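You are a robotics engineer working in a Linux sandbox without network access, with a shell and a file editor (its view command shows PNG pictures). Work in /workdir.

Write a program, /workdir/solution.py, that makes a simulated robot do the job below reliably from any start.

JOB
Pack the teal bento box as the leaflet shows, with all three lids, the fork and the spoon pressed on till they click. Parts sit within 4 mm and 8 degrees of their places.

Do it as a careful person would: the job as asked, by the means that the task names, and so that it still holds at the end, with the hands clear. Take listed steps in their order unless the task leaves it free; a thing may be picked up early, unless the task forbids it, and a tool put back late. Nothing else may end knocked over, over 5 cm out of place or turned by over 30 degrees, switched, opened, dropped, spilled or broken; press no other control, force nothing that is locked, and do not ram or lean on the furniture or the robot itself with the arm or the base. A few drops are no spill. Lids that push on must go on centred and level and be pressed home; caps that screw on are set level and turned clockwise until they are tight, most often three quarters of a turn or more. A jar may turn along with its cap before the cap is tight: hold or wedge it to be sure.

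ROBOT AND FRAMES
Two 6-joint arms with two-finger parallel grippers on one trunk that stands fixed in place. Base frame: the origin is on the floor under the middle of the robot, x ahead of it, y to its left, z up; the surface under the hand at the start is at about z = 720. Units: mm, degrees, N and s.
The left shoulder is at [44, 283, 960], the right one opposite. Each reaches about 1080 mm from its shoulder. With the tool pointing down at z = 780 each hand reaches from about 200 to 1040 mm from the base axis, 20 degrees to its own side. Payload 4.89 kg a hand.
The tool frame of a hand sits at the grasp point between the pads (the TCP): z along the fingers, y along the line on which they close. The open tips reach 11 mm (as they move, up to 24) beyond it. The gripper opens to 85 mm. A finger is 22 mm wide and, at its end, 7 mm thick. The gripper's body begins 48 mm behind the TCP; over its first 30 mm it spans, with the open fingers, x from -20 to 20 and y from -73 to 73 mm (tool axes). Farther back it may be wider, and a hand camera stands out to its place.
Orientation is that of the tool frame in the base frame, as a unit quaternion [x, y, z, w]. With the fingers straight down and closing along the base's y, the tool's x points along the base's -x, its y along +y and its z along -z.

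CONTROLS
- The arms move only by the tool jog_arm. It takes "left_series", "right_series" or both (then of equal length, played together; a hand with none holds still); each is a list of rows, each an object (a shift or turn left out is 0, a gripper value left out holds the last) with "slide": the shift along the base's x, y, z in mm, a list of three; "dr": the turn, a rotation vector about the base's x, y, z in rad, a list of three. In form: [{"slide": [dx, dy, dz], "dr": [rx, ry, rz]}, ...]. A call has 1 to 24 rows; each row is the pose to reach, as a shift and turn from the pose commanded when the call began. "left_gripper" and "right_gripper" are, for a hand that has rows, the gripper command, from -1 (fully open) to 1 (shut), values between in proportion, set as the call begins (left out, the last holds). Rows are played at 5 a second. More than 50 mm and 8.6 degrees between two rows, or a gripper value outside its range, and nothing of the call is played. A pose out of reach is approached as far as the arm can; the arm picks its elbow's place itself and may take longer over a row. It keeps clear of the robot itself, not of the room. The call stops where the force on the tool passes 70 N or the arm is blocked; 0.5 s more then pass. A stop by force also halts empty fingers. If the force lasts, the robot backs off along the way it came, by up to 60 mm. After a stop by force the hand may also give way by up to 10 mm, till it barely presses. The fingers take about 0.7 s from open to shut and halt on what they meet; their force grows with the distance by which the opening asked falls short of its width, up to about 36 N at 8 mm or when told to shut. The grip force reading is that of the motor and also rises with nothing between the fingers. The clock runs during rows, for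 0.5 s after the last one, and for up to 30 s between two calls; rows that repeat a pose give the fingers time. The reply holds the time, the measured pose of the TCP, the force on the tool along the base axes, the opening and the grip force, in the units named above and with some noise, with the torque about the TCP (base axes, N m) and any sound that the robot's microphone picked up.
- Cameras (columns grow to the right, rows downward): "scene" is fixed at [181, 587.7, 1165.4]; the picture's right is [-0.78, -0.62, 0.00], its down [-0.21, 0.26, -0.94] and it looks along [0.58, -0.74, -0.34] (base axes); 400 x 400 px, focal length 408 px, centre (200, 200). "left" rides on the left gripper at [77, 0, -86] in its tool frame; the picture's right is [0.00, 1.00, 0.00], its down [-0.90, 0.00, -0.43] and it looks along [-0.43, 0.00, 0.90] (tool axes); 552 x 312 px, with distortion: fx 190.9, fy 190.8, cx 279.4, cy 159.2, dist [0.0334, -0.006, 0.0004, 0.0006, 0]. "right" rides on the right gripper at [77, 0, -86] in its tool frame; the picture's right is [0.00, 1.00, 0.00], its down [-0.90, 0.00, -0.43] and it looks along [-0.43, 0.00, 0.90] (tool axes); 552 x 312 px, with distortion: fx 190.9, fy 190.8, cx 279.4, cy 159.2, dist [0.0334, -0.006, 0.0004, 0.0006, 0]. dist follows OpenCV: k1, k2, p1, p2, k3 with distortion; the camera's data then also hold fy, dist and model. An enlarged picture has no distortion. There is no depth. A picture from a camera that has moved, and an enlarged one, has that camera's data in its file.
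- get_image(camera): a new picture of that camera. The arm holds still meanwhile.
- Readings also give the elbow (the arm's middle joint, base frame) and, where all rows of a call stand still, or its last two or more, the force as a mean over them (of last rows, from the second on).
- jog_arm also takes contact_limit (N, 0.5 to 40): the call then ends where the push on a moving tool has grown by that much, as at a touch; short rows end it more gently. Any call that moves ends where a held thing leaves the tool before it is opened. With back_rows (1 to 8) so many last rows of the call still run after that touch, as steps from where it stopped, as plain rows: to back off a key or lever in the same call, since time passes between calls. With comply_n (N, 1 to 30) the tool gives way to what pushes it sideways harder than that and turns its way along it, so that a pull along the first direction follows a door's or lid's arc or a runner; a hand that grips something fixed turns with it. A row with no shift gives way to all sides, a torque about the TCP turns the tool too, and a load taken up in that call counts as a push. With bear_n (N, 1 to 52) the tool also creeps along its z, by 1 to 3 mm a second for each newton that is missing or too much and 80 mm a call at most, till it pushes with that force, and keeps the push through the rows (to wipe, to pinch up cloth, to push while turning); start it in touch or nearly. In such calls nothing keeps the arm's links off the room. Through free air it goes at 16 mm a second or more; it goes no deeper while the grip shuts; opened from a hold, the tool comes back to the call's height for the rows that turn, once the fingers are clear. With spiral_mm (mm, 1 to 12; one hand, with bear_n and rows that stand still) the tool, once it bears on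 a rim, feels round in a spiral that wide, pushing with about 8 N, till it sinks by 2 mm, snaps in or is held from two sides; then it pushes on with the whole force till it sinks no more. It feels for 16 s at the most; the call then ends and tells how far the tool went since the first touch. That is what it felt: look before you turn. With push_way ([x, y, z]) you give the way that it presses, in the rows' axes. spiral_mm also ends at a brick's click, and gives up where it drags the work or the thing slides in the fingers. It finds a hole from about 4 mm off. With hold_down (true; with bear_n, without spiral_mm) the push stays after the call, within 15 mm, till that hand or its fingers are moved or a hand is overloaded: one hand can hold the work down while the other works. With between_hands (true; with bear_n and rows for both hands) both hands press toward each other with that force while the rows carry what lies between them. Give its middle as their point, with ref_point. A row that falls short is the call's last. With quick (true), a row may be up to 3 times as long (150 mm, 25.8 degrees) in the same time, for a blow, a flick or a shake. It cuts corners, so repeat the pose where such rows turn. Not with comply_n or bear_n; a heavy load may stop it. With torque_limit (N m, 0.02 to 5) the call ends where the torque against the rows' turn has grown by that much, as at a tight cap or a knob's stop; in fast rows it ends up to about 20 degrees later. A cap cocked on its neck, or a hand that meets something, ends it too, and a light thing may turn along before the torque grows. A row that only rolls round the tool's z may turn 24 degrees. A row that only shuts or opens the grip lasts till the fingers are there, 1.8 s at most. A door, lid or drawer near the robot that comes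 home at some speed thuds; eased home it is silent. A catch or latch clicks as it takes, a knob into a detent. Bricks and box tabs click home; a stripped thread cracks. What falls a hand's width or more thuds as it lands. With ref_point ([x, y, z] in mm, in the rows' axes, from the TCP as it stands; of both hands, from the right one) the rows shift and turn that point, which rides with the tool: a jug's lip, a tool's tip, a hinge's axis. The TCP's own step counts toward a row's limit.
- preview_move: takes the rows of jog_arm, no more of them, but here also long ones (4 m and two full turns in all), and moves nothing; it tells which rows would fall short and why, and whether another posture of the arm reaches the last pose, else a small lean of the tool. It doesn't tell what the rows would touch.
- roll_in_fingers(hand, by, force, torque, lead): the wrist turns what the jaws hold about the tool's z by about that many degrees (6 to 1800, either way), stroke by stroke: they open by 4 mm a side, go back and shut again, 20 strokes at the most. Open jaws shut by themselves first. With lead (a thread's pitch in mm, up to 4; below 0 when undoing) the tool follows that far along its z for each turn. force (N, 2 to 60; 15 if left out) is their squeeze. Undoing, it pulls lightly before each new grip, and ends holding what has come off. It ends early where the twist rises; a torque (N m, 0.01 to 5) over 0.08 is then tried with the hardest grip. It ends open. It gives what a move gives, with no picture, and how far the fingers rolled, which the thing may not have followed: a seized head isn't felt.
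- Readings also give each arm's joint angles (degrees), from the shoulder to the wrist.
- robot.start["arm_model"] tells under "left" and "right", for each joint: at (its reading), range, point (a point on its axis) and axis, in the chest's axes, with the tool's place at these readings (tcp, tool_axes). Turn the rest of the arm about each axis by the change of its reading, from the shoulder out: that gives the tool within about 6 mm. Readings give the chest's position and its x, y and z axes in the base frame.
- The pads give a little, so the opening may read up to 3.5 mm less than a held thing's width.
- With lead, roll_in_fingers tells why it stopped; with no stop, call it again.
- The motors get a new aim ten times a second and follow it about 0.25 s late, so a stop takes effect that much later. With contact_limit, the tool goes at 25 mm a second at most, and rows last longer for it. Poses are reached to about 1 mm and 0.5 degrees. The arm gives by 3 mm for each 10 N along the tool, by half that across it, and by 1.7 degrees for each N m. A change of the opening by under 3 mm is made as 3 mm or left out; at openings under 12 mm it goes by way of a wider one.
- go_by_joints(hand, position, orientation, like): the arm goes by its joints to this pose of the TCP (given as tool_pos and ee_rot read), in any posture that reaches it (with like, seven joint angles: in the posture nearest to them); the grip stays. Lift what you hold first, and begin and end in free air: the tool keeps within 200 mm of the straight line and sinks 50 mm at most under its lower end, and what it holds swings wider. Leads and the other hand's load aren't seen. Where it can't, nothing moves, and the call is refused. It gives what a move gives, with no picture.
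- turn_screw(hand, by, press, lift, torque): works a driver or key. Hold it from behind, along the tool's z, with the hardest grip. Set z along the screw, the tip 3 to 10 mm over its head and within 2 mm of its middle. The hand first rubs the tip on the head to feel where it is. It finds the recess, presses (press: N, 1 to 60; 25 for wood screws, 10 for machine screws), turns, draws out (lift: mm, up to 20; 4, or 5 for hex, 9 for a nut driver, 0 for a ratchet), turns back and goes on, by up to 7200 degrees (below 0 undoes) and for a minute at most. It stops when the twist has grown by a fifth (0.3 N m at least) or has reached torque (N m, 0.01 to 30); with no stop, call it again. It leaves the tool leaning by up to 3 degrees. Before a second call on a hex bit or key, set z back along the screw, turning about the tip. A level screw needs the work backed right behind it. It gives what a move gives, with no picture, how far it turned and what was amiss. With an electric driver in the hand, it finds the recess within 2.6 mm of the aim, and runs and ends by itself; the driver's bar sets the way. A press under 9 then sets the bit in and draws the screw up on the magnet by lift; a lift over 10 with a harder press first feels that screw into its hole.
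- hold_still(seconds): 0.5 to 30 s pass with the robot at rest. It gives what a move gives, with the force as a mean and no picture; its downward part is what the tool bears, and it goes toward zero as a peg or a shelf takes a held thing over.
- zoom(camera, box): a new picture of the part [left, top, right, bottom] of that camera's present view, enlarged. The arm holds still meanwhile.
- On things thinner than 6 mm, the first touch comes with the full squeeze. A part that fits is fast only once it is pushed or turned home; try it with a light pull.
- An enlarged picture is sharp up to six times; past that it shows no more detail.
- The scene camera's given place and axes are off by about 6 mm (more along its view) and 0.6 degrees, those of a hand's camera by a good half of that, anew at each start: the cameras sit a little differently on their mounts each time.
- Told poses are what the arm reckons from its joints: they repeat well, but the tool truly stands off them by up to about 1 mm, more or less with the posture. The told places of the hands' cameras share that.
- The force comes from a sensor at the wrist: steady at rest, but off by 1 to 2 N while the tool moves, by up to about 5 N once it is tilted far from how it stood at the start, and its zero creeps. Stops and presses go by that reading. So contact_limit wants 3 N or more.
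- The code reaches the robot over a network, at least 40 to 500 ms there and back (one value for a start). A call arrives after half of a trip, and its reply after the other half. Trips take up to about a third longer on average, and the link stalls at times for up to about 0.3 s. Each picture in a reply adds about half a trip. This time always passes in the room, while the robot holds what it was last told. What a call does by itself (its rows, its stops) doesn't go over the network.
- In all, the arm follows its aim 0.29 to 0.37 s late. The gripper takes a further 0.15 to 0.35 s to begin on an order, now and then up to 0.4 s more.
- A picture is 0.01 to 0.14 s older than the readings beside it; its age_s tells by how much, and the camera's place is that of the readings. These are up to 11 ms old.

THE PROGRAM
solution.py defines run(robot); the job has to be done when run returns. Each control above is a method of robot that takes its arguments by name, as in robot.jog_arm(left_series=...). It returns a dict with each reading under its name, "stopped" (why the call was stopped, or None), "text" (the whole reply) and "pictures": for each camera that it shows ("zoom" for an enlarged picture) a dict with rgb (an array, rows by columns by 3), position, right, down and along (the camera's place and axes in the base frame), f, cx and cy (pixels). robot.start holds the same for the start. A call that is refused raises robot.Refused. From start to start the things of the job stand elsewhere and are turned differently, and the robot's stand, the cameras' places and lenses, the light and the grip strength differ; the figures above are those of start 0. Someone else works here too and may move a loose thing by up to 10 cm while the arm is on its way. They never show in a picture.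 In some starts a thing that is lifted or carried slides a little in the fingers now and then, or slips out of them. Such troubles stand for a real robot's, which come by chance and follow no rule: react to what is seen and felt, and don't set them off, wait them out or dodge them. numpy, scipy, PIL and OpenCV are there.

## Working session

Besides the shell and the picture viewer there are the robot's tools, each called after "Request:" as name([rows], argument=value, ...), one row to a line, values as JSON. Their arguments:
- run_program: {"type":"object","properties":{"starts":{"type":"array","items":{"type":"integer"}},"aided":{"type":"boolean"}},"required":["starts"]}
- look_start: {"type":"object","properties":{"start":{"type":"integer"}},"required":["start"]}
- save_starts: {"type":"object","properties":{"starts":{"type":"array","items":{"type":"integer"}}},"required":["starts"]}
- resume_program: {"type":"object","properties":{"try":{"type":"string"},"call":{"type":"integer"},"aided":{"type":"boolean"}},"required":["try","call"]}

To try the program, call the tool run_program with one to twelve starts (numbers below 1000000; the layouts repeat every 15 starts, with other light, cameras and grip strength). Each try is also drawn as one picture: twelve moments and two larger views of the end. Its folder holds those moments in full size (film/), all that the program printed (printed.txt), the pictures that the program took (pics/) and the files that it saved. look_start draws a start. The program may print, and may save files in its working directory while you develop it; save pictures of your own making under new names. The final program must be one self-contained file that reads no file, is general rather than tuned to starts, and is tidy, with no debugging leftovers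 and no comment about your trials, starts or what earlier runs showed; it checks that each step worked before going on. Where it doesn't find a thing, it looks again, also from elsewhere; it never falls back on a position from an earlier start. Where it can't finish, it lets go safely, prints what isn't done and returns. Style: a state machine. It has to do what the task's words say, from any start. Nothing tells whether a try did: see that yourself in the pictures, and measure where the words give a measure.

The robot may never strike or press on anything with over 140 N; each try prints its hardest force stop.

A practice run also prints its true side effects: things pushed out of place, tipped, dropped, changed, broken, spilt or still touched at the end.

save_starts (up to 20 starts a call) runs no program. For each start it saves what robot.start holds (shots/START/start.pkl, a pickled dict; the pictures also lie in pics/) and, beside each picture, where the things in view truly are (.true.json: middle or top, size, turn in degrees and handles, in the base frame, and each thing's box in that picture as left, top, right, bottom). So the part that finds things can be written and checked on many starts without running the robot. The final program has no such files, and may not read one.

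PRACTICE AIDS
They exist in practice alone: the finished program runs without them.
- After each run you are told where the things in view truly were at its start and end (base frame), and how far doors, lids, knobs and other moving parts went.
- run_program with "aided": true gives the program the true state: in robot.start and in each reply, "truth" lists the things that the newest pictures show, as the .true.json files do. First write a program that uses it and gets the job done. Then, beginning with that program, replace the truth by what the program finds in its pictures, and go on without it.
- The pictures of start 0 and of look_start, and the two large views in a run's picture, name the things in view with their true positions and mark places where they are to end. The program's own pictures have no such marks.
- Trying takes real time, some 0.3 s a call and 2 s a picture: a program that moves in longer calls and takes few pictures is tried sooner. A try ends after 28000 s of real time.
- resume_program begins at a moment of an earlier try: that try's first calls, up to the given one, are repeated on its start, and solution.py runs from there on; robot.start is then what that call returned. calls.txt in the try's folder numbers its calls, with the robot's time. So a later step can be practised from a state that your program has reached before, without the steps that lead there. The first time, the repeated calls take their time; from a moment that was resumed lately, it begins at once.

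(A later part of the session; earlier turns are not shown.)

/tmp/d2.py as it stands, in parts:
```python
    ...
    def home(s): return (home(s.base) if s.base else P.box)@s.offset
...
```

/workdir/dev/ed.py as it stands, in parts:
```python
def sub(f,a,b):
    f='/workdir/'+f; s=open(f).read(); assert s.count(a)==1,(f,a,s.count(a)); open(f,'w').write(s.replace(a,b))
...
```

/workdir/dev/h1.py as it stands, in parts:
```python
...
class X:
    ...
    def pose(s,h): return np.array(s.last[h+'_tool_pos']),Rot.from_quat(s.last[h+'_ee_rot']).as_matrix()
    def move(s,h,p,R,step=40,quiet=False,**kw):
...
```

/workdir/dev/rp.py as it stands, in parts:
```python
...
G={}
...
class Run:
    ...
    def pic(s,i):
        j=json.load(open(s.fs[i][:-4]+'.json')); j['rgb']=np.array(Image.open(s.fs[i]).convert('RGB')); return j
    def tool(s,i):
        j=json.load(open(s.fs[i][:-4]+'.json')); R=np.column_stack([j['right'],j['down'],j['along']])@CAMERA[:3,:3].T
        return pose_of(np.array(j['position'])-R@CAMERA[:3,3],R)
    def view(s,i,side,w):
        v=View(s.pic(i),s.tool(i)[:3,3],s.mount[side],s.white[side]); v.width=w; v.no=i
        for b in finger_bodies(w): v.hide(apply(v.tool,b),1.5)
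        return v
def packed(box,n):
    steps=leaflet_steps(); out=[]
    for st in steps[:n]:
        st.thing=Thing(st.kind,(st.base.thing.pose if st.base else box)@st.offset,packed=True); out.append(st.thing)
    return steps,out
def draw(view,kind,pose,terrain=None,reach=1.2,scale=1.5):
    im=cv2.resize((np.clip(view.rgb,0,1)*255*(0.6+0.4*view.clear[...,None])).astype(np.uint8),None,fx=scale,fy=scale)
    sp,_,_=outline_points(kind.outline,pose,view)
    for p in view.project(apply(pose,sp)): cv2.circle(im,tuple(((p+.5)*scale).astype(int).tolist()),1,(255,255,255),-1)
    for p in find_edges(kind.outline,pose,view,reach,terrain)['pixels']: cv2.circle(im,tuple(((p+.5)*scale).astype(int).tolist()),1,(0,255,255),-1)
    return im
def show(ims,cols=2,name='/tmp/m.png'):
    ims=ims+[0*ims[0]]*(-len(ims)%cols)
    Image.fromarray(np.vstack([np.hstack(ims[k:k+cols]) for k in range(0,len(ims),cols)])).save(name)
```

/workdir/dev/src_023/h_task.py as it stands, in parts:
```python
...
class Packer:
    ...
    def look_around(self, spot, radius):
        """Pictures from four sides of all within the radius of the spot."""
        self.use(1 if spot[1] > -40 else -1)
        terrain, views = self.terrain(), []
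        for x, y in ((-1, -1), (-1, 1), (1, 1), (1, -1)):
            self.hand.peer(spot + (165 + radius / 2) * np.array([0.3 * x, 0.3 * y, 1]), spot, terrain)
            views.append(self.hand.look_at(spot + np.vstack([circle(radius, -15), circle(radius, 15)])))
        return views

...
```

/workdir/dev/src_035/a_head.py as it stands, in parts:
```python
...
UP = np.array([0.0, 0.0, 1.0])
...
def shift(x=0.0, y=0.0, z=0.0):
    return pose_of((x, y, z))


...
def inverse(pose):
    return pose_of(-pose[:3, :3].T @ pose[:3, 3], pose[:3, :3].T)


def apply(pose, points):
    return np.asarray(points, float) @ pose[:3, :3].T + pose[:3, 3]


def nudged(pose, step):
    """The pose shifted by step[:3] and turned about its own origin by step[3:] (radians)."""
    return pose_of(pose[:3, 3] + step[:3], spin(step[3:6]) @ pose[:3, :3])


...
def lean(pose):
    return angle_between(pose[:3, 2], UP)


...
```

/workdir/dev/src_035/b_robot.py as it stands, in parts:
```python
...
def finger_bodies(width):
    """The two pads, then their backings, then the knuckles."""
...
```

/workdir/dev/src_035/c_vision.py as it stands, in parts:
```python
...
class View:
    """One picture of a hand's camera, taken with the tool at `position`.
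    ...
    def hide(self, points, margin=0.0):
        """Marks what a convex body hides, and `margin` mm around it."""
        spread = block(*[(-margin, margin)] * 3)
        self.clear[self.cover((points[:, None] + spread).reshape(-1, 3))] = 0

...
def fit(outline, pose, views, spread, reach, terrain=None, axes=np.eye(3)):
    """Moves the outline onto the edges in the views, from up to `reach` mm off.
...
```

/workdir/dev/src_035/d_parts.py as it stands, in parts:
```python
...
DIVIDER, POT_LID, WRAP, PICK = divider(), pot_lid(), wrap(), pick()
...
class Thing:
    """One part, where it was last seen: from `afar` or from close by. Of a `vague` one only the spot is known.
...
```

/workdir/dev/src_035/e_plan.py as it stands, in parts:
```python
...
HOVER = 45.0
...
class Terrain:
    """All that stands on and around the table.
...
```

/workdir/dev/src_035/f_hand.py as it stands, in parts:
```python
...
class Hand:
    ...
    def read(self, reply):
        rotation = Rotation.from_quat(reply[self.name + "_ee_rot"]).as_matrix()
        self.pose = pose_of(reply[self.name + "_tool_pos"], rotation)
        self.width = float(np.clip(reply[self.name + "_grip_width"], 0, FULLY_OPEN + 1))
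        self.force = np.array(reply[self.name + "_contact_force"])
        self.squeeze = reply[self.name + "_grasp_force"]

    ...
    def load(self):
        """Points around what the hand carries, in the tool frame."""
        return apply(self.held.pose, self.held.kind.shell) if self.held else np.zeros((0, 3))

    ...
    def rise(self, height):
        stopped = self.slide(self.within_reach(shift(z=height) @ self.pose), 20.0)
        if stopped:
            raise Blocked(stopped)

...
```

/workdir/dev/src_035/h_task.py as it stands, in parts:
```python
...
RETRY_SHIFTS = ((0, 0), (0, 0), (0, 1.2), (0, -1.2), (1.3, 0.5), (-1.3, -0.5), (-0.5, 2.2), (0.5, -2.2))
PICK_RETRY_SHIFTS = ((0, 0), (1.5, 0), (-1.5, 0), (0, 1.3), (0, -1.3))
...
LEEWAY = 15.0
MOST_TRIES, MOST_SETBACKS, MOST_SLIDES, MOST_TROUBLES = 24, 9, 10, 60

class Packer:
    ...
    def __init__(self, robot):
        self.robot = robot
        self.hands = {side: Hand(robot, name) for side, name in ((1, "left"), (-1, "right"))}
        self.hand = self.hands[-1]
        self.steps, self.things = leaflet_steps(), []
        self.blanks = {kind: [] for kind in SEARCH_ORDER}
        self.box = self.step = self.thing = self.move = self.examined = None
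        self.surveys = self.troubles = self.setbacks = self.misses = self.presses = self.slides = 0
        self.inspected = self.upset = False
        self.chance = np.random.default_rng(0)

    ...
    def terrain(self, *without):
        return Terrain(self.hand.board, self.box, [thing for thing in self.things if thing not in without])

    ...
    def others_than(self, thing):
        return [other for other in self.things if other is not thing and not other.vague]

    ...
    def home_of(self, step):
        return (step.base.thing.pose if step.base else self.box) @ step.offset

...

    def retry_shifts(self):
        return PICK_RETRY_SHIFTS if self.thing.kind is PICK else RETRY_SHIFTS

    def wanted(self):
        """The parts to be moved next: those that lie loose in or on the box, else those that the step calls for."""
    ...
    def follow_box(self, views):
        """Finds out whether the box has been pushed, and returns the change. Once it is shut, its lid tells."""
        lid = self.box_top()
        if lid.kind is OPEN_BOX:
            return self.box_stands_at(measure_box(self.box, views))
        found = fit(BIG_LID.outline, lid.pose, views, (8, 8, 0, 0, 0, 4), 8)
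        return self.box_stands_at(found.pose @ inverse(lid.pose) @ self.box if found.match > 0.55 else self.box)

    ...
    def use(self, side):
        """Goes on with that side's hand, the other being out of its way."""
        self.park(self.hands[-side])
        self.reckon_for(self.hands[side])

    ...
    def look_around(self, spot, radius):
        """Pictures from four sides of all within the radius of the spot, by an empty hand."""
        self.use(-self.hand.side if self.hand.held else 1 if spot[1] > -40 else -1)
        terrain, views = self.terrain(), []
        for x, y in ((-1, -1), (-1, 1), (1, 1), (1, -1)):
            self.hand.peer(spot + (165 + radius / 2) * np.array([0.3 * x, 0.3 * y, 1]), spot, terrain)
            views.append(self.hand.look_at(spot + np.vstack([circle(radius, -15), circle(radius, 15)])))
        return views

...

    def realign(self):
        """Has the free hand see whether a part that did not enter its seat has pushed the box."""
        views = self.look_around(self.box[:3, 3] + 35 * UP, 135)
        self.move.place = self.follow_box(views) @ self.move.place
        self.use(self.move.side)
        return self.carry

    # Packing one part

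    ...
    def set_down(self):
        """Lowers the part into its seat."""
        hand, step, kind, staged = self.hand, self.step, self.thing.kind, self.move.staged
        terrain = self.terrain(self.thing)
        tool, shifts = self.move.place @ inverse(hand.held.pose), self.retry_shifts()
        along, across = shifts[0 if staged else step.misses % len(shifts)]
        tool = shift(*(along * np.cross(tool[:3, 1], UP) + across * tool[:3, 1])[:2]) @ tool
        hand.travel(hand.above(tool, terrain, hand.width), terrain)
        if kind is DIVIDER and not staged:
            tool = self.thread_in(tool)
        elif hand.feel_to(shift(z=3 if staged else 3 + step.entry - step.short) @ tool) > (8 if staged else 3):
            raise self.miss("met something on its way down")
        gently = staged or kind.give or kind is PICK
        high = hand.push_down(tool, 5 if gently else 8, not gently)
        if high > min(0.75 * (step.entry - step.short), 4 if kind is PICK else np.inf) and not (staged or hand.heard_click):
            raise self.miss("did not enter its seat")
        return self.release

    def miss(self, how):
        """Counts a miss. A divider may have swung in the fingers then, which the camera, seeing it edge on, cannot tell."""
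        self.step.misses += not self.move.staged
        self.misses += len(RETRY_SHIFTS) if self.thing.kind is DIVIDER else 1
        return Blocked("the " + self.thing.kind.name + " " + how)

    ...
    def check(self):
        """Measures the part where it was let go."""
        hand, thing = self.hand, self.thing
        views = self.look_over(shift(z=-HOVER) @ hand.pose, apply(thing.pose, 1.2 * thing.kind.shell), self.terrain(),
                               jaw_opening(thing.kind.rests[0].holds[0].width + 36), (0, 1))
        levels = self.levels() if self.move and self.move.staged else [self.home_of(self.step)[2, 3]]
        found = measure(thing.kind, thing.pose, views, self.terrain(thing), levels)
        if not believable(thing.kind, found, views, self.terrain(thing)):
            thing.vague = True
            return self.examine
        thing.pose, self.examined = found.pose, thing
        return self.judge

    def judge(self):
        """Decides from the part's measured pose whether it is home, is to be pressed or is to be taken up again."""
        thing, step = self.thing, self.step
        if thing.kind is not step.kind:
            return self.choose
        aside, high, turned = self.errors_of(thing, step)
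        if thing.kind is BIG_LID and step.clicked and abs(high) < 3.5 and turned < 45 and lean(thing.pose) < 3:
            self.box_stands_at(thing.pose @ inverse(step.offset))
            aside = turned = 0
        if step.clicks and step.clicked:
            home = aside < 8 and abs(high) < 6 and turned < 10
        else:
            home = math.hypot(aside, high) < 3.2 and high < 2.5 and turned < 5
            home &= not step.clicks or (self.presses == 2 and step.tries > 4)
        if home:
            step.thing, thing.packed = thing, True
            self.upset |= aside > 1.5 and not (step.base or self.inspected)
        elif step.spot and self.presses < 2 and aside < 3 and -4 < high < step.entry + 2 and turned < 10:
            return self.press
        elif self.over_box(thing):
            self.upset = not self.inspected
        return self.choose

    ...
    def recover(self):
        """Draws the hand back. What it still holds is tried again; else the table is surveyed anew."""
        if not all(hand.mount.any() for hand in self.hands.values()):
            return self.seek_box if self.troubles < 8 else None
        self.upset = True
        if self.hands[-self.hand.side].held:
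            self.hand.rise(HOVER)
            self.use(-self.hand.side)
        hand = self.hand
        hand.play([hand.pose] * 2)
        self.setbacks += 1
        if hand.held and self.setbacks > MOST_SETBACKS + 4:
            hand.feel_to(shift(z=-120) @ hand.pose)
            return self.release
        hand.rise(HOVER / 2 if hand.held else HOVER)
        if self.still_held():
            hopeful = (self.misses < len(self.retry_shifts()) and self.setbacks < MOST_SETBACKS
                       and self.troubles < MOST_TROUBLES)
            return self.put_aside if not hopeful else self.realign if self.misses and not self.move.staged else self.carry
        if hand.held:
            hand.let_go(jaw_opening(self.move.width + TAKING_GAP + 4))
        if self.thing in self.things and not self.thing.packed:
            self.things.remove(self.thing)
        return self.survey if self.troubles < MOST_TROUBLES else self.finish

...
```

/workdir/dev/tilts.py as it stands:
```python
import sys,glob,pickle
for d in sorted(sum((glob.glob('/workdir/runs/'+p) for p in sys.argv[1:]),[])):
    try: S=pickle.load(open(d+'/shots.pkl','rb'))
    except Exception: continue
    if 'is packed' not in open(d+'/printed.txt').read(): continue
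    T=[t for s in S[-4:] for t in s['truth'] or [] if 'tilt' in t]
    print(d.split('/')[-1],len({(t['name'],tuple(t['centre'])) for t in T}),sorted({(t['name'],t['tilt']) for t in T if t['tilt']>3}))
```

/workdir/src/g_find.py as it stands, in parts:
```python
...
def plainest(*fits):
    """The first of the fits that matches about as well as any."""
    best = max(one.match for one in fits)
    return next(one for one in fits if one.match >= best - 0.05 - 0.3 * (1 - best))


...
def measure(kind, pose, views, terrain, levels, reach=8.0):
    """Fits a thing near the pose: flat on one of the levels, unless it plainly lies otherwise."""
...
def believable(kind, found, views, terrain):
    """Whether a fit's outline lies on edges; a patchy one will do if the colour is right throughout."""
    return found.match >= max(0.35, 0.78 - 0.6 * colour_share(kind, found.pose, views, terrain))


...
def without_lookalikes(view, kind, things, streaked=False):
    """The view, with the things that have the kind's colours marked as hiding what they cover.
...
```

View /tmp/m.png

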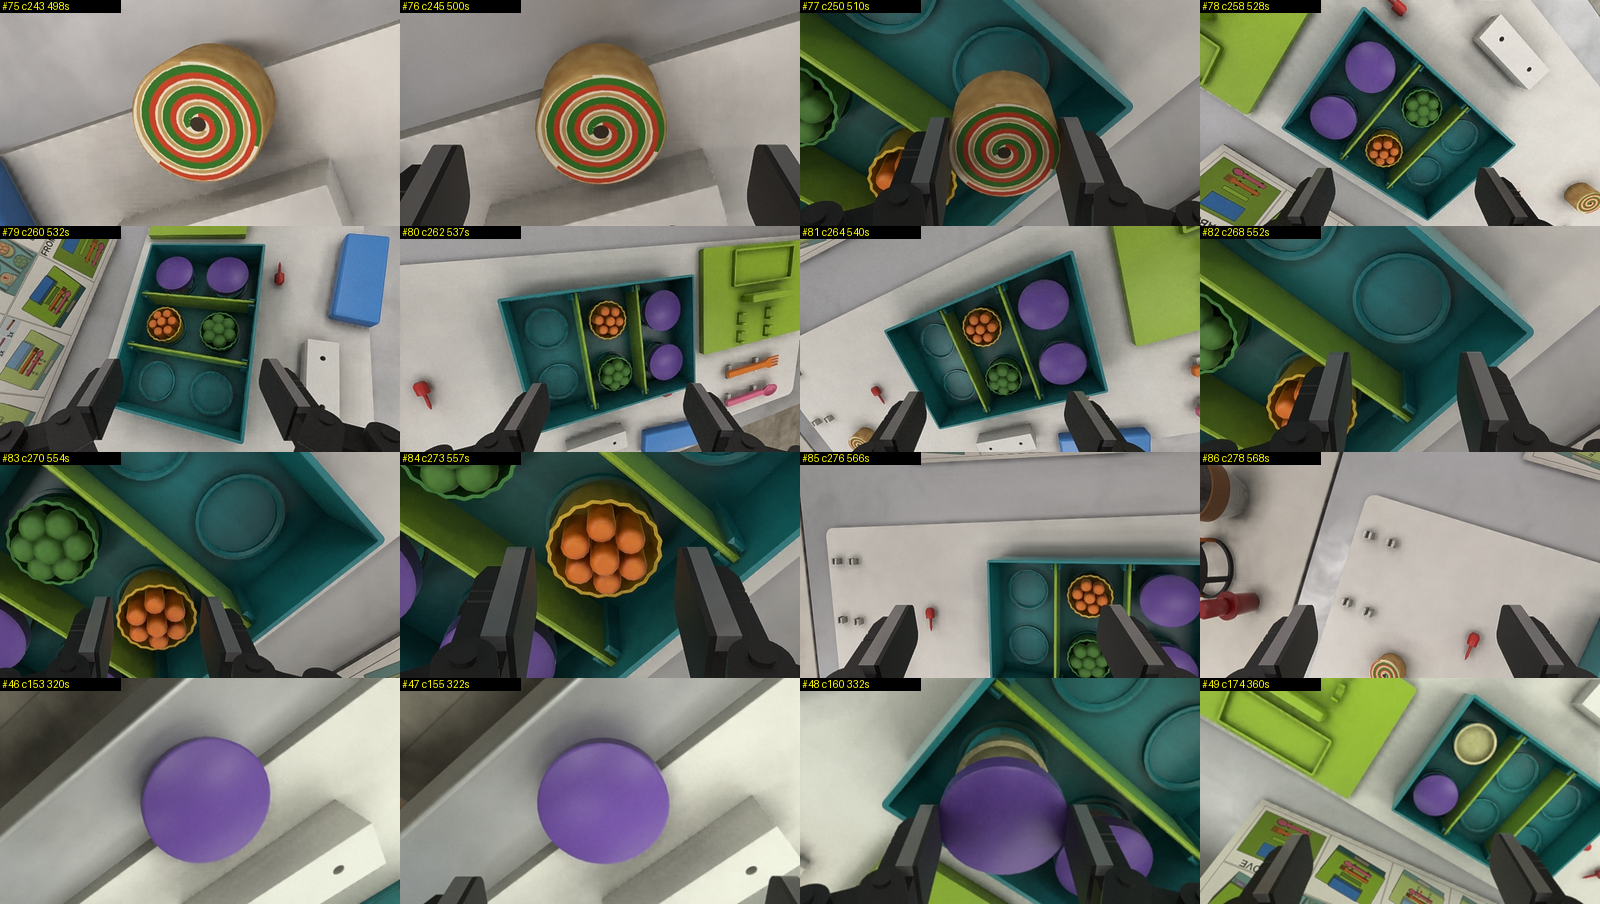

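```bash
cd /workdir && python - <<'E'
import glob,re
for f in sorted(glob.glob('runs/02[89]_*/log.txt')+glob.glob('runs/03[0-4]_*/log.txt')):
    L=open(f).read().split('\n'); out=[]
    for i,l in enumerate(L):
        if l.endswith(' realign'):
            why=next(x for x in L[i::-1] if '!!' in x); box=next((x for x in L[i:] if '  box' in x or '!!' in x),'')
            j=L.index(box,i) if box else i
            nxt=next((x for x in L[j+1:] if '!!' in x or x.endswith(' release')),'')
            out.append(re.sub(r".*Blocked\(.the |'\)|on its way down|its seat",'',why)[:24]+re.sub(r'\s+',' ',box[9:]).replace('ox','')[:40]+('OK' if nxt.endswith('release') else 'X'))
    if out: print(f[5:17],len(out),' | '.join(out[:4]))
E
sed -n 205,250p src/e_plan.py; sed -n 345,375p src/e_plan.py
```

```text
028_start219 3 big lid did not enter x [ 0.7 -0.2 0. ] rot [-0. -0. 0.5]X | big lid did not enter x [ 0.7 -0.2 0. ] rot [-0. -0. 0.5]X | big lid did not enter x [ 0.7 -0.2 0. ] rot [-0. -0. 0.5]OK
028_start222 7 divider did not enter x [ 1.9 -2.5 0. ] rot [ 0. -0. -4.5]X | divider did not enter x [ 0.8 -8.6 0. ] rot [ 0. -0. -6.6]X | divider did not enter x [ -0.8 -13. 0. ] rot [ 0. -0. -8.3]X | divider did not enter x [ -2.2 -18.9 0. ] rot [ 0. -0. -10.4]X
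030_start202 1 big lid did not enter x [ 1.2 -0.1 0. ] rot [ 0. -0. 0.5]OK
030_start209 1 pot lid did not enter x [ 0. -0. -0.] rot [ 0. -0. -0.]OK
030_start222 1 pot lid did not enter x [ 0.7 -1. 0. ] rot [0. 0. 0.3]OK
030_start236 1 pot lid did not enter x [0.1 0. 0. ] rot [ 0. -0. 0.2]OK
030_start240 1 pot lid did not enter x [-0.8 -0.2 -0. ] rot [-0. 0. 0.2]OK
031_start245 1 fork did not enter x [-0.2 -0.7 -0. ] rot [ 0. -0. 0.]OK
031_start251 1 big lid did not enter x [0.8 0.3 0. ] rot [ 0. -0. 0.4]OK
034_start308 1 pepper pot did not enterx [0. 0. 0.] rot [-0. 0. 0.]OK
                    for move in moves if spare_reach(side, shift(z=HOVER) @ place @ move.grasp) > 10)


def hands_clear(first, second):
    """Whether the grippers of two moves keep apart, each also while it is open and drawn back."""
    def balls(move, opening, backs):
        own = gripper_balls(round(jaw_opening(move.width + opening)))[::2]
        return np.vstack([np.column_stack([apply(move.grasp @ shift(z=-back), own[:, :3]), own[:, 3]]) for back in backs])

    for backs in ((0,), (30, 60)):
        for moving, still in ((first, second), (second, first)):
            one, other = balls(moving, PASSING_GAP, backs), balls(still, 0, (0,))
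            if np.min(cdist(one[:, :3], other[:, :3]) - one[:, 3:] - other[:, 3]) < 9:
                return False
    return True


def plan_meeting(kind, first, second, terrain):
    """The first move, ending in front of the box with both hands leaning alike toward the thing; or None."""
    down, apart = unit(first.grasp[:3, 2] + second.grasp[:3, 2]), unit(first.grasp[:3, 2] - second.grasp[:3, 2])
    axes = np.array([first.side * np.cross(apart, down), -first.side * apart, -down])
    middle = shift(*-(first.grasp + second.grasp)[:3, 3] / 2)
    options = list(product((0, 60, -60), (70, 100, 130, 160), (0, 15, -15, 30, -30)))
    poses = np.array([shift(terrain.board[0, 3] - 140, y, BOARD_Z + z) @ turn("z", about) @ pose_of(rotation=axes) @ middle
                      for y, z, about in options])
    costs = sum(rate_poses(move.side, poses @ move.grasp, move.width + PASSING_GAP, terrain)[0] for move in (first, second))
    costs += [z / 30 + abs(about) / 10 for _, z, about in options]
    costs[[terrain.lift_for(np.insert(apply(pose, kind.skin), 3, 0, axis=1), 15.0) > -15 for pose in poses]] = np.inf
    if costs.min() == np.inf:
        return None
    return replace(first, cost=first.cost + second.cost + costs.min() / 2, place=poses[np.argmin(costs)], onward=second)


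def plan_passed(kind, pose, place, terrain):
    """The best move in which one hand takes the thing and the other takes it over and sets it down, or None."""
    moves = []
    for side in (1, -1):
        firsts, seconds = sum(takings(kind, pose, side, terrain), []), sum(takings(kind, place, -side, terrain), [])
        if firsts and seconds:
            cosines = np.array([move.grasp[:3, 2] for move in firsts]) @ np.array([move.grasp[:3, 2] for move in seconds]).T
            costs = np.add.outer([move.cost for move in firsts], [move.cost for move in seconds])
            fitting = np.argwhere((cosines > -0.45) & (cosines < 0.55))
            pairs = ((firsts[one], seconds[other]) for one, other in fitting[np.argsort(costs[tuple(fitting.T)])[:5000]])
            clear = (pair for pair in pairs if hands_clear(*pair))
            moves += [plan_meeting(kind, *pair, terrain) for pair in islice(clear, 4)]
    return cheapest(moves)
                              shift(*(length * frame[:3, 0])) @ pose, 5 * (high - frame[2, 3] < 6)))
    return min(moves, key=lambda move: round(min(move.cost, 60) / 3), default=None)


def staging_places(kind, pose, terrain):
    """Poses on free spots of the board in which the thing lies as it does in the given pose."""
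    lopsided = kind.turns is not ROUND or 10 < lean(pose) < 170
    rests = [turn("z", about) @ kind.settled(pose) for about in (range(0, 360, 45) if lopsided else (0,))]
    (front, back), (right, left) = BOARD
    edge = min(kind.radius + 10, 65)
    grid = block(np.arange(front + edge, back - edge, 12), np.arange(right + edge, left - edge, 12), (0,))
    grid = apply(terrain.board, grid[np.any(np.abs(grid[:, :2]) > OPEN_BOX.points[:, :2].max(axis=0) + edge, axis=1)])
    toward_edge = np.maximum(terrain.board[0, 3] + front + ROLLING_WAY - grid[:, 0], 0)
    places, remoteness = [], 0.005 * np.abs(grid[:, 1]) + 0.03 * toward_edge
    for rest in rests:
        footprint = np.unique((apply(rest, kind.shell) * (1, 1, 0)).round(1), axis=0)
        room = terrain.room(np.insert(grid[:, None] + footprint + 10 * UP, 3, 8, axis=2), 30.0).min(axis=1)
        for _ in range(3 if lopsided else 6):
            if room.max() > 0:
                spot = grid[np.argmax(room - remoteness)]
                places.append(shift(*spot) @ rest)
                room[np.linalg.norm(grid - spot, axis=1) < 90] = 0
    return places


def alike(kind, places):
    return [place @ turn("z", about) for place in places for about in kind.turns]


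def plan_staged(kind, pose, spots, terrain):
    """The best move of a thing to one of the free spots, where it is let go as low as the fingers allow; or None."""
```

```bash
cd /workdir && python dev/pm.py 035_start406 | sed -n '27,37p'
```

```text
75 269 572 [759, 4, 898] 450 | 76 276 585 [758, 3, 888] 592 | 77 278 587 [740, -48, 896] 573
78 282 621 [722, -16, 806] 968 | 79 284 624 [700, 30, 805] 952 | 80 290 638 [885, -75, 930] 960
81 292 641 [834, -94, 945] 963 | 82 299 656 [885, -75, 927] 956 | 83 301 659 [835, -94, 946] 954
84 303 662 [778, -198, 997] 278 | 85 305 665 [778, -59, 997] 283 | 86 307 668 [918, -61, 996] 285
87 309 671 [918, -198, 997] 269 | 88 318 692 [798, -298, 1059] 368 | 89 320 695 [780, -528, 1059] 368
90 322 698 [570, -529, 1059] 368 | 91 324 701 [569, -299, 1060] 368 | 92 327 710 [796, 41, 1059] 368
93 329 713 [777, 272, 1059] 368 | 94 331 716 [567, 272, 1059] 368 | 95 333 719 [567, 41, 1060] 368
96 336 730 [706, -160, 951] 567 | 97 338 733 [706, -45, 951] 550 | 98 340 737 [820, -45, 951] 542
99 342 740 [822, -159, 951] 567 | 100 344 747 [958, -129, 1058] 368 | 101 346 750 [940, -358, 1060] 368
102 348 753 [730, -359, 1059] 368 | 103 350 756 [729, -130, 1059] 368 | 104 355 773 [889, -86, 1059] 368
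105 357 776 [937, 101, 1060] 368 | 106 359 779 [727, 102, 1059] 368 | 107 361 782 [726, -127, 1060] 368
```

```bash
cd /workdir && python dev/pm.py 035_start406 78-87,96,97 4
```

```text
(no output)
```

View /tmp/m.png

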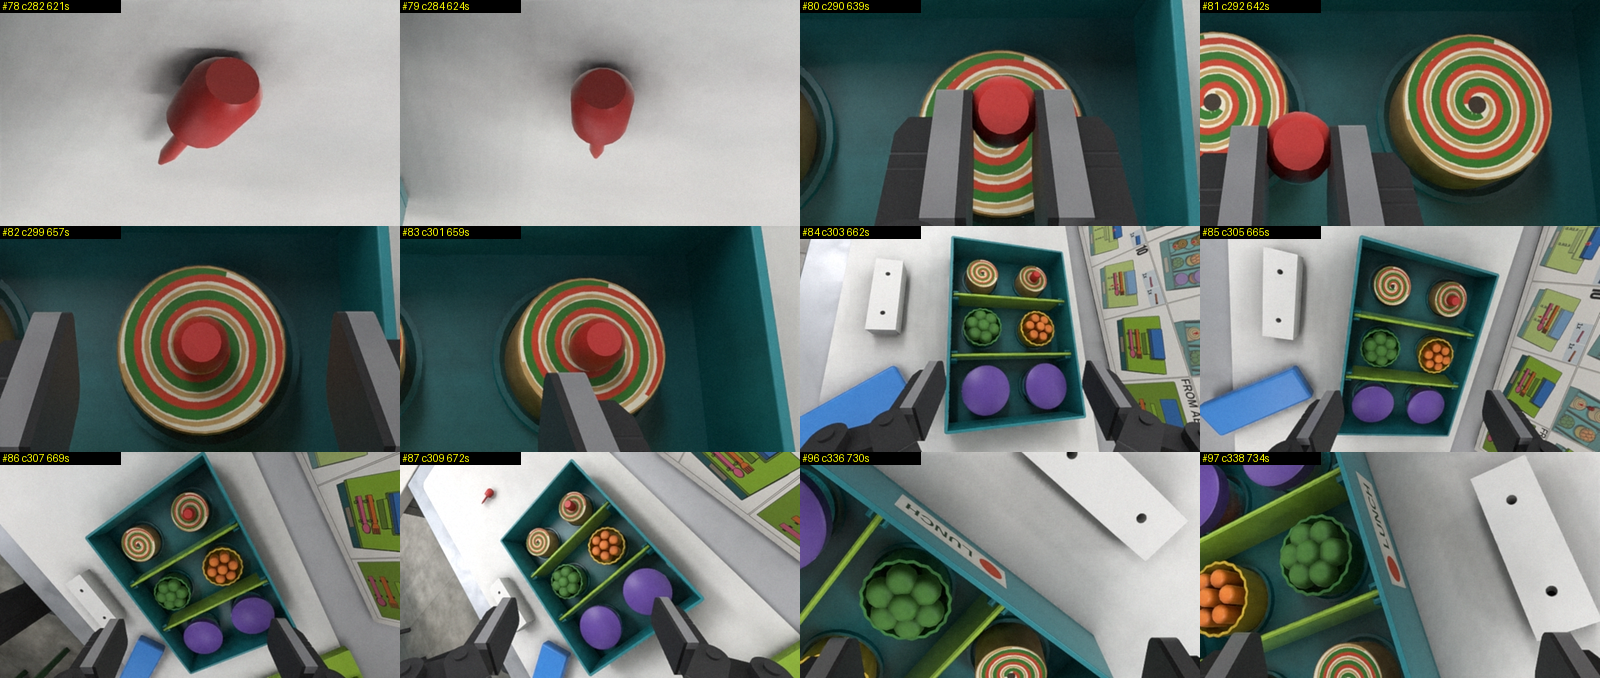

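```bash
cd /workdir/dev && cat > t19.py <<'E'
"""Collects the check pictures of seated picks into one file."""
from rp import *
cases=[]
for d in sorted(glob.glob('/workdir/runs/029_*')+glob.glob('/workdir/runs/03[0-4]_*')):
    try: F=pickle.load(open(d+'/fits.pkl','rb')); S=pickle.load(open(d+'/states.pkl','rb'))
    except Exception: continue
    sh=None; seen=set()
    for f in F:
        if f['kind']=='PICK' and f['state']=='check' and tuple(f['views']) not in seen:
            seen.add(tuple(f['views'])); 
            st=next((s for s in S if s['shot']>f['views'][-1]),None)
            if st is None: continue
            wr=[t[1] for t in st['things'] if t[0]=='WRAP' and t[3]]
            w=[p for p in wr if np.linalg.norm(p[:2,3]-f['start'][:2,3])<5 and f['start'][2,2]>.9]
            if not w: continue
            sh=sh or pickle.load(open(d+'/shots.pkl','rb'))
            if st['shot']!=f['views'][-1]+1: pass
            cases.append(dict(name=d[-12:]+':%d'%f['views'][0],shots=[{k:v for k,v in sh[i].items()} for i in f['views']],start=f['start'],wrap=w[0],box=st['box'],board=st['board'],
               things=[t for t in st['things'] if t[3] and np.linalg.norm(t[1][:3,3]-f['start'][:3,3])>15 or t[0]=='WRAP'],direct=st['shot']==f['views'][-1]+1))
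for n in range(400,412):
    run='035_start%d'%n; R=Run(run); box=R.board[1]; steps,th=packed(box,10)
    for i in range(60,min(len(R.fs)-1,330 if n not in(406,410,402,408) else 96)):
        j=[json.load(open(R.fs[k][:-4]+'.json')) for k in(i-1,i,i+1)]
        if j[1]['f']>900 and j[2]['f']>900 and R.zc[i+1][0]-R.zc[i][0]==2 and R.zc[i][0]-R.zc[i-1][0] in(7,):
            tcp=R.tool(i)[:3,3]
            for w in th[8:]:
                if np.linalg.norm(tcp[:2]-w.pose[:2,3])<22:
                    best=None
                    for side in(1,-1):
                        vs=[R.view(k,side,48.7) for k in(i,i+1)]; T=Terrain(box,box,[t for t in th if t is not w])
                        f=fit(WRAP.outline,w.pose,vs,(1,1,0,0,0,.3),3,T)
                        if best is None or f.match>best[0].match: best=f,side
                    f,side=best
                    shots=[]
                    for k in(i,i+1):
                        p=R.pic(k); p['jpg']=cv2.imencode('.png',p.pop('rgb'))[1]; shots.append(dict(p=p,pos=R.tool(k)[:3,3],mount=R.mount[side],white=R.white[side],w=48.7))
                    cases.append(dict(name=run+':%d'%i,shots=shots,start=f.pose@shift(z=12.2),wrap=f.pose,box=box,board=box,direct=None,
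                        things=[('WRAP',f.pose)]+[('WRAP',t.pose) for t in th[8:] if t is not w]+[('DIVIDER',t.pose) for t in th[:2]]))
print(len(cases),[c['name'] for c in cases if c['direct'] is False],sum(c['direct'] is None for c in cases))
pickle.dump(cases,open('pickcases.pkl','wb'))
E
time python t19.py 2>&1 | grep -v ^cal
```

```text
122 ['030_start241:240'] 16
real	0m20.435s
user	0m14.234s
sys	0m2.713s
```

```bash
cd /workdir/dev && cat > t20.py <<'E'
from rp import *
import collections,time
cases=pickle.load(open('pickcases.pkl','rb')); rng=np.random.default_rng(0)
def mk(s):
    p=dict(s['p']); p['rgb']=cv2.imdecode(p['jpg'],-1); v=View(p,s['pos'],s['mount'],s['white']); v.width=s['w']
    for b in finger_bodies(s['w']): v.hide(apply(v.tool,b),1.5)
    return v
def verdict(f,vs,T,home):
    off=apply(inverse(home)@f.pose,PICK.middle)-PICK.middle
    if not believable(PICK,f,vs,T): return 'unsure'
    return 'home' if np.linalg.norm(off)<3.2 and off[2]<2.5 and lean(f.pose)<5 else 'press' if np.hypot(*off[:2])<3 and -4<off[2]<23 and lean(f.pose)<10 else 'WRONG'
if __name__=='__main__':
  res=collections.defaultdict(list)
  for c in cases[int(sys.argv[1])::int(sys.argv[2])]:
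    vs=[mk(s) for s in c['shots']]; th=[Thing(G[t[0]],t[1]) for t in c['things']]; T=Terrain(c['board'],c['box'],th); home=c['wrap']@shift(z=4.2)
    start=shift(*rng.normal(0,.4,3))@c['start']; ms=[without_lookalikes(v,PICK,[t for t in th if t.kind is WRAP],True) for v in vs]
    out={}
    out['now']=measure(PICK,start,vs,T,[home[2,3]]),vs
    out['masked']=measure(PICK,start,ms,T,[home[2,3]]),ms
    out['home2.4']=fit(PICK.outline,home,vs,(1,1,0,0,0,0),2.4,T),vs
    out['mhome']=measure(PICK,home,vs,T,[home[2,3]],2.4),vs
    out['both']=max(out['now'],out['mhome'],key=lambda x:x[0].match)
    for k,(f,v) in out.items(): res[k].append((verdict(f,v,T,home),f.match))
    if any(r[-1][0]!='home' for r in res.values()): print(c['name'],(start-home)[:3,3],' '.join('%s:%s %.2f'%(k,*r[-1]) for k,r in res.items()),flush=True)
  for k,r in res.items(): print(k,dict(collections.Counter(x[0] for x in r)),(100*np.percentile([x[1] for x in r],(0,5,25,50))).round())
E
(python t20.py 0 2 > /tmp/o1 & python t20.py 1 2 > /tmp/o2; wait); cat /tmp/o1 /tmp/o2 | cut -c1-200
```

```text
029_start226:115 [0.6 0.5 8.1] now:WRONG 0.55 masked:press 0.90 home2.4:home 0.74 mhome:home 0.74 both:home 0.74
030_start241:240 [ 0.2 -0.3  8.9] now:press 0.60 masked:home 0.74 home2.4:home 0.68 mhome:home 0.68 both:home 0.68
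034_start301:129 [-0.   0.6  8.1] now:home 0.50 masked:home 0.96 home2.4:home 0.76 mhome:press 0.90 both:press 0.90
035_start406:82 [0.  0.4 8.1] now:WRONG 0.50 masked:home 0.89 home2.4:home 0.73 mhome:press 0.84 both:press 0.84
now {'home': 58, 'WRONG': 2, 'press': 1} [50. 55. 65. 71.]
masked {'home': 60, 'press': 1} [54. 63. 70. 76.]
home2.4 {'home': 61} [48. 54. 65. 69.]
mhome {'home': 59, 'press': 2} [52. 57. 67. 73.]
both {'home': 59, 'press': 2} [53. 58. 67. 74.]
now {'home': 61} [52. 56. 66. 72.]
masked {'home': 61} [57. 61. 71. 77.]
home2.4 {'home': 61} [44. 54. 61. 68.]
mhome {'home': 61} [51. 56. 65. 72.]
both {'home': 61} [52. 56. 66. 72.]
```

```bash
cd /workdir/dev && cat > t21.py <<'E'
from t20 import *
res=collections.defaultdict(list)
for c in cases[int(sys.argv[1])::int(sys.argv[2])]:
    vs=[mk(s) for s in c['shots']]; th=[Thing(G[t[0]],t[1]) for t in c['things']]; T=Terrain(c['board'],c['box'],th); home=c['wrap']@shift(z=4.2)
    ms=[without_lookalikes(v,PICK,[t for t in th if t.kind is WRAP],True) for v in vs]
    for rep in range(4):
        start=nudged(c['start'],np.r_[rng.normal(0,.7,3),rng.normal(0,.03,3)])
        out={}
        out['now']=measure(PICK,start,vs,T,[home[2,3]]),vs
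        out['masked']=measure(PICK,start,ms,T,[home[2,3]]),ms
        h=fit(PICK.outline,home,ms,(1,1,0,0,0,0),2.4,T)
        out['m+home']=plainest(h,out['masked'][0]),ms
        for k,(f,v) in out.items(): res[k].append((verdict(f,v,T,home),f.match))
        if any(res[k][-1][0]!='home' for k in('masked','m+home')): print(c['name'],' '.join('%s:%s %.2f'%(k,*r[-1]) for k,r in res.items()),(out['masked'][0].pose-home)[:3,3],flush=True)
for k,r in res.items(): print(k,dict(collections.Counter(x[0] for x in r)),(100*np.percentile([x[1] for x in r],(0,5,25,50))).round())
E
(python t21.py 0 2 > /tmp/o1 & python t21.py 1 2 > /tmp/o2; wait); cat /tmp/o1 /tmp/o2 | cut -c1-200
```

```text
029_start226:115 now:WRONG 0.55 masked:press 0.90 m+home:press 0.90 [ 2.5 -3.3  1.7]
029_start226:115 now:WRONG 0.52 masked:press 0.90 m+home:press 0.90 [ 2.6 -3.6  1.8]
034_start301:129 now:home 0.49 masked:press 0.94 m+home:press 0.94 [ 3.3 -1.7  1. ]
034_start301:129 now:home 0.67 masked:press 0.95 m+home:press 0.95 [ 3.2 -1.8  1. ]
034_start301:129 now:home 0.65 masked:press 0.94 m+home:press 0.94 [ 3.2 -1.6  1. ]
now {'home': 233, 'WRONG': 7, 'press': 4} [47. 55. 66. 72.]
masked {'home': 239, 'press': 5} [52. 63. 72. 76.]
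m+home {'home': 239, 'press': 5} [54. 62. 71. 76.]
now {'home': 240, 'WRONG': 1, 'unsure': 3} [28. 56. 65. 71.]
masked {'home': 244} [58. 60. 72. 77.]
m+home {'home': 244} [49. 60. 71. 77.]
```

```bash
cd /workdir/dev && cat > t22.py <<'E'
from t20 import *
ims=[]
for c in cases:
    if c['name'] in('029_start226:115','034_start301:129'):
        vs=[mk(s) for s in c['shots']]; th=[Thing(G[t[0]],t[1]) for t in c['things']]; T=Terrain(c['board'],c['box'],th); home=c['wrap']@shift(z=4.2)
        ms=[without_lookalikes(v,PICK,[t for t in th if t.kind is WRAP],True) for v in vs]
        f=measure(PICK,home,ms,T,[home[2,3]],2.4); print(c['name'],f.match,lean(f.pose),(f.pose-home)[:3,3],apply(inverse(home)@f.pose,PICK.middle)-PICK.middle)
        print([(t['centre'],t.get('tilt')) for t in c['shots'][0].get('truth') or [] if 'pick' in t['name']])
        ims+=[draw(v,PICK,f.pose,T) for v in ms]
show(ims)
E
python t22.py; cd ..; python dev/tilts.py '034_start301'; python dev/tilts.py '03[0-4]_*' | grep -i pick | head
```

```text
029_start226:115 0.8055555555555556 0.00011459347208369784 [ 0.  -0.3  0. ] [-0.1 -0.3 -0. ]
[]
034_start301:129 0.9711538461538461 5.1506151948216345 [ 3.  -1.4  0.8] [ 0.4 -1.7  0.7]
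[([769.0, 105.0, 735.0], 88), ([884.0, -55.0, 755.0], 0)]
034_start301 16 []
```

View /tmp/m.png

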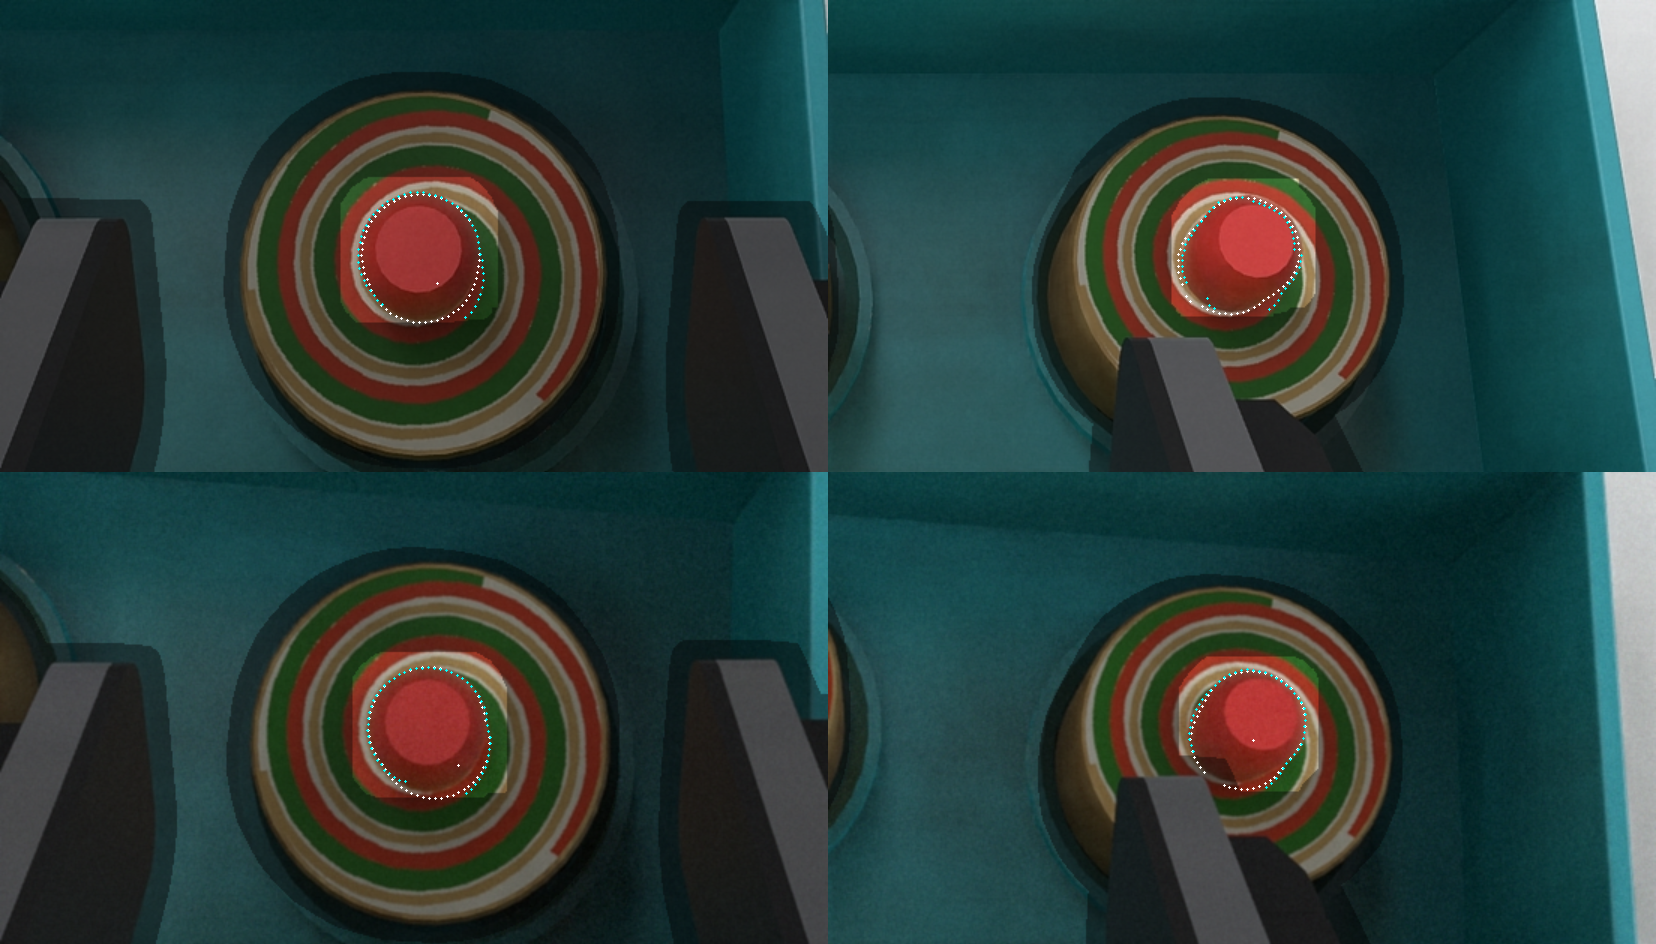

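```bash
cd /workdir && python - <<'E'
import sys
sys.path.insert(0,'/workdir/dev')
from ed import *
H='src/h_task.py'
sub(H,'''        levels = self.levels() if self.move and self.move.staged else [self.home_of(self.step)[2, 3]]
        found = measure(thing.kind, thing.pose, views, self.terrain(thing), levels)
        if not believable(thing.kind, found, views, self.terrain(thing)):
''','''        if thing.kind is PICK:
            wraps = [other for other in self.others_than(thing) if other.kind is WRAP and other.packed]
            views = [without_lookalikes(view, PICK, wraps, True) for view in views]
        levels = self.levels() if self.move and self.move.staged else [self.home_of(self.step)[2, 3]]
        found = measure(thing.kind, thing.pose, views, self.terrain(thing), levels)
        strayed = math.hypot(*(apply(found.pose, thing.kind.middle) - thing.middle)[:2]) > 3
        if not believable(thing.kind, found, views, self.terrain(thing)) or (strayed and found.match < 0.65):
''')
sub(H,'''        """Measures the part where it was let go."""''','''        """Measures the part where it was let go. A doubtful result calls for a look from all sides."""''')
sub(H,'''high < 2.5 and turned < 5
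''','''high < 2.5 and turned < (10 if thing.kind is PICK else 5)
''')
sub(H,'''    def realign(self):
        """Has the free hand see whether a part that did not enter its seat has pushed the box."""
        views = self.look_around(self.box[:3, 3] + 35 * UP, 135)
        self.move.place = self.follow_box(views) @ self.move.place
        self.use(self.move.side)
        return self.carry

''','')
sub(H,'''        """Pictures from four sides of all within the radius of the spot, by an empty hand."""
        self.use(-self.hand.side if self.hand.held else 1 if spot[1] > -40 else -1)''','''        """Pictures from four sides of all within the radius of the spot."""
        self.use(1 if spot[1] > -40 else -1)''')
sub(H,'''        if self.hands[-self.hand.side].held:
            self.hand.rise(HOVER)
            self.use(-self.hand.side)
        hand = self.hand
''','''        hand = self.hand
''')
sub(H,'''            hopeful = (self.misses < len(self.retry_shifts()) and self.setbacks < MOST_SETBACKS
                       and self.troubles < MOST_TROUBLES)
            return self.put_aside if not hopeful else self.realign if self.misses and not self.move.staged else self.carry
''','''            hopeful = self.misses < MOST_MISSES and self.setbacks < MOST_SETBACKS and self.troubles < MOST_TROUBLES
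            return self.carry if hopeful else self.put_aside
''')
sub(H,'''        """Draws the hand back. What it still holds is tried again; else the table is surveyed anew."""''',
'''        """Draws the hand back. What it still holds is tried again or put aside; else the table is surveyed anew."""''')
sub(H,'self.misses += len(RETRY_SHIFTS) if self.thing.kind is DIVIDER else 1','self.misses += MOST_MISSES if self.thing.kind is DIVIDER else 1')
sub(H,'MOST_TRIES, MOST_SETBACKS, MOST_SLIDES, MOST_TROUBLES = 24, 9, 10, 60','MOST_TRIES, MOST_MISSES, MOST_SETBACKS, MOST_SLIDES, MOST_TROUBLES = 24, 3, 9, 10, 60')
sub(H,'''    def retry_shifts(self):
        return PICK_RETRY_SHIFTS if self.thing.kind is PICK else RETRY_SHIFTS

''','')
sub(H,'''        tool, shifts = self.move.place @ inverse(hand.held.pose), self.retry_shifts()
''','''        tool, shifts = self.move.place @ inverse(hand.held.pose), PICK_RETRY_SHIFTS if kind is PICK else RETRY_SHIFTS
''')
E
grep -n "retry_shifts\|realign" src/*.py; grep -n "ROLLING_WAY\|CIRCLING_WAY\|^HOVER\|LEAFLET_STEPS =" src/*.py | cut -c1-170; sed -n '/^def straight_path/,/^def /p' src/b_robot.py; cat dev/x_drop.py
```

```text
src/e_plan.py:7:HOVER = 45.0
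src/e_plan.py:16:ROLLING_WAY, CIRCLING_WAY = 70.0, 9.0
src/e_plan.py:18:LEAFLET_STEPS = (-9, 20, 45, 65, 80, 100, 130, 180, 240, 300)
src/e_plan.py:319:        front += CIRCLING_WAY if kind is PICK else ROLLING_WAY
src/e_plan.py:357:    toward_edge = np.maximum(terrain.board[0, 3] + front + ROLLING_WAY - grid[:, 0], 0)
def straight_path(side, start, end, step=40.0):
    """Rows along a straight line; the last joint turns the way that its range allows."""
    rolls = roll_of(side, start), roll_of(side, end)
    length = distance(start, end)
    angle = angle_between(start[:3, 2], end[:3, 2]) + abs(rolls[1] - rolls[0]) + length / 8
    count = max(1, math.ceil(length / step), math.ceil(angle / 8))
    rows = []
    for share in np.arange(1, count + 1) / count:
        mixed = start + share * (end - start)
        rows.append(with_roll(side, mixed[:3, 3], unit(mixed[:3, 2]), rolls[0] + share * (rolls[1] - rolls[0])))
    return rows


def jaw_opening(width):
# ---- injected drops (development only) ----
import os as _os
_rng=np.random.default_rng(int(_os.getcwd().split('start')[-1]) if 'start' in _os.getcwd() else 0)
_P_DROP=0.4
_plan={s.name:(_rng.uniform(0.15,1.0) if _rng.random()<_P_DROP else None) for s in leaflet_steps()}
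if 'start' in _os.getcwd() and int(_os.getcwd().split('start')[-1])>216:
    _plan={s.name:(_rng.uniform(0.1,0.9)**2 if _rng.random()<(0.8 if s.kind is DIVIDER else 0.45) else None) for s in leaflet_steps()}
_carry=Packer.carry; _play=Hand.play
def _dcarry(self):
    if _plan.get(self.step.name) and self.thing.kind is self.step.kind and not self.move.staged: _S['drop']=_plan.pop(self.step.name)
    return _carry(self)
_dcarry.__name__='carry'; Packer.carry=_dcarry
def _dplay(self,poses,opening=None,**o):
    f=_S.pop('drop',None)
    if f is None or not self.held: return _play(self,poses,opening,**o)
    k=max(1,min(int(round(f*len(poses))),len(poses)-1)); w=self.width
    _play(self,poses[:k]); z=apply(self.pose@self.held.pose,self.held.kind.middle)
    _p('  INJECT',self.held.kind.name,'f %.2f'%f,z,'box',apply(inverse(_S['packer'].box),z))
    _play(self,(poses[k:k+3]+[poses[-1]]*0)+[poses[min(k+2,len(poses)-1)]]*2,jaw_opening(w+12))
    return 'injected: the held thing left the tool'
Hand.play=_dplay
def _stop(self,name):
    return self.troubles>=25 or (self.step is not None and self.step.tries>=16) or self.robot.n>1200
_S['stop']=_stop
```

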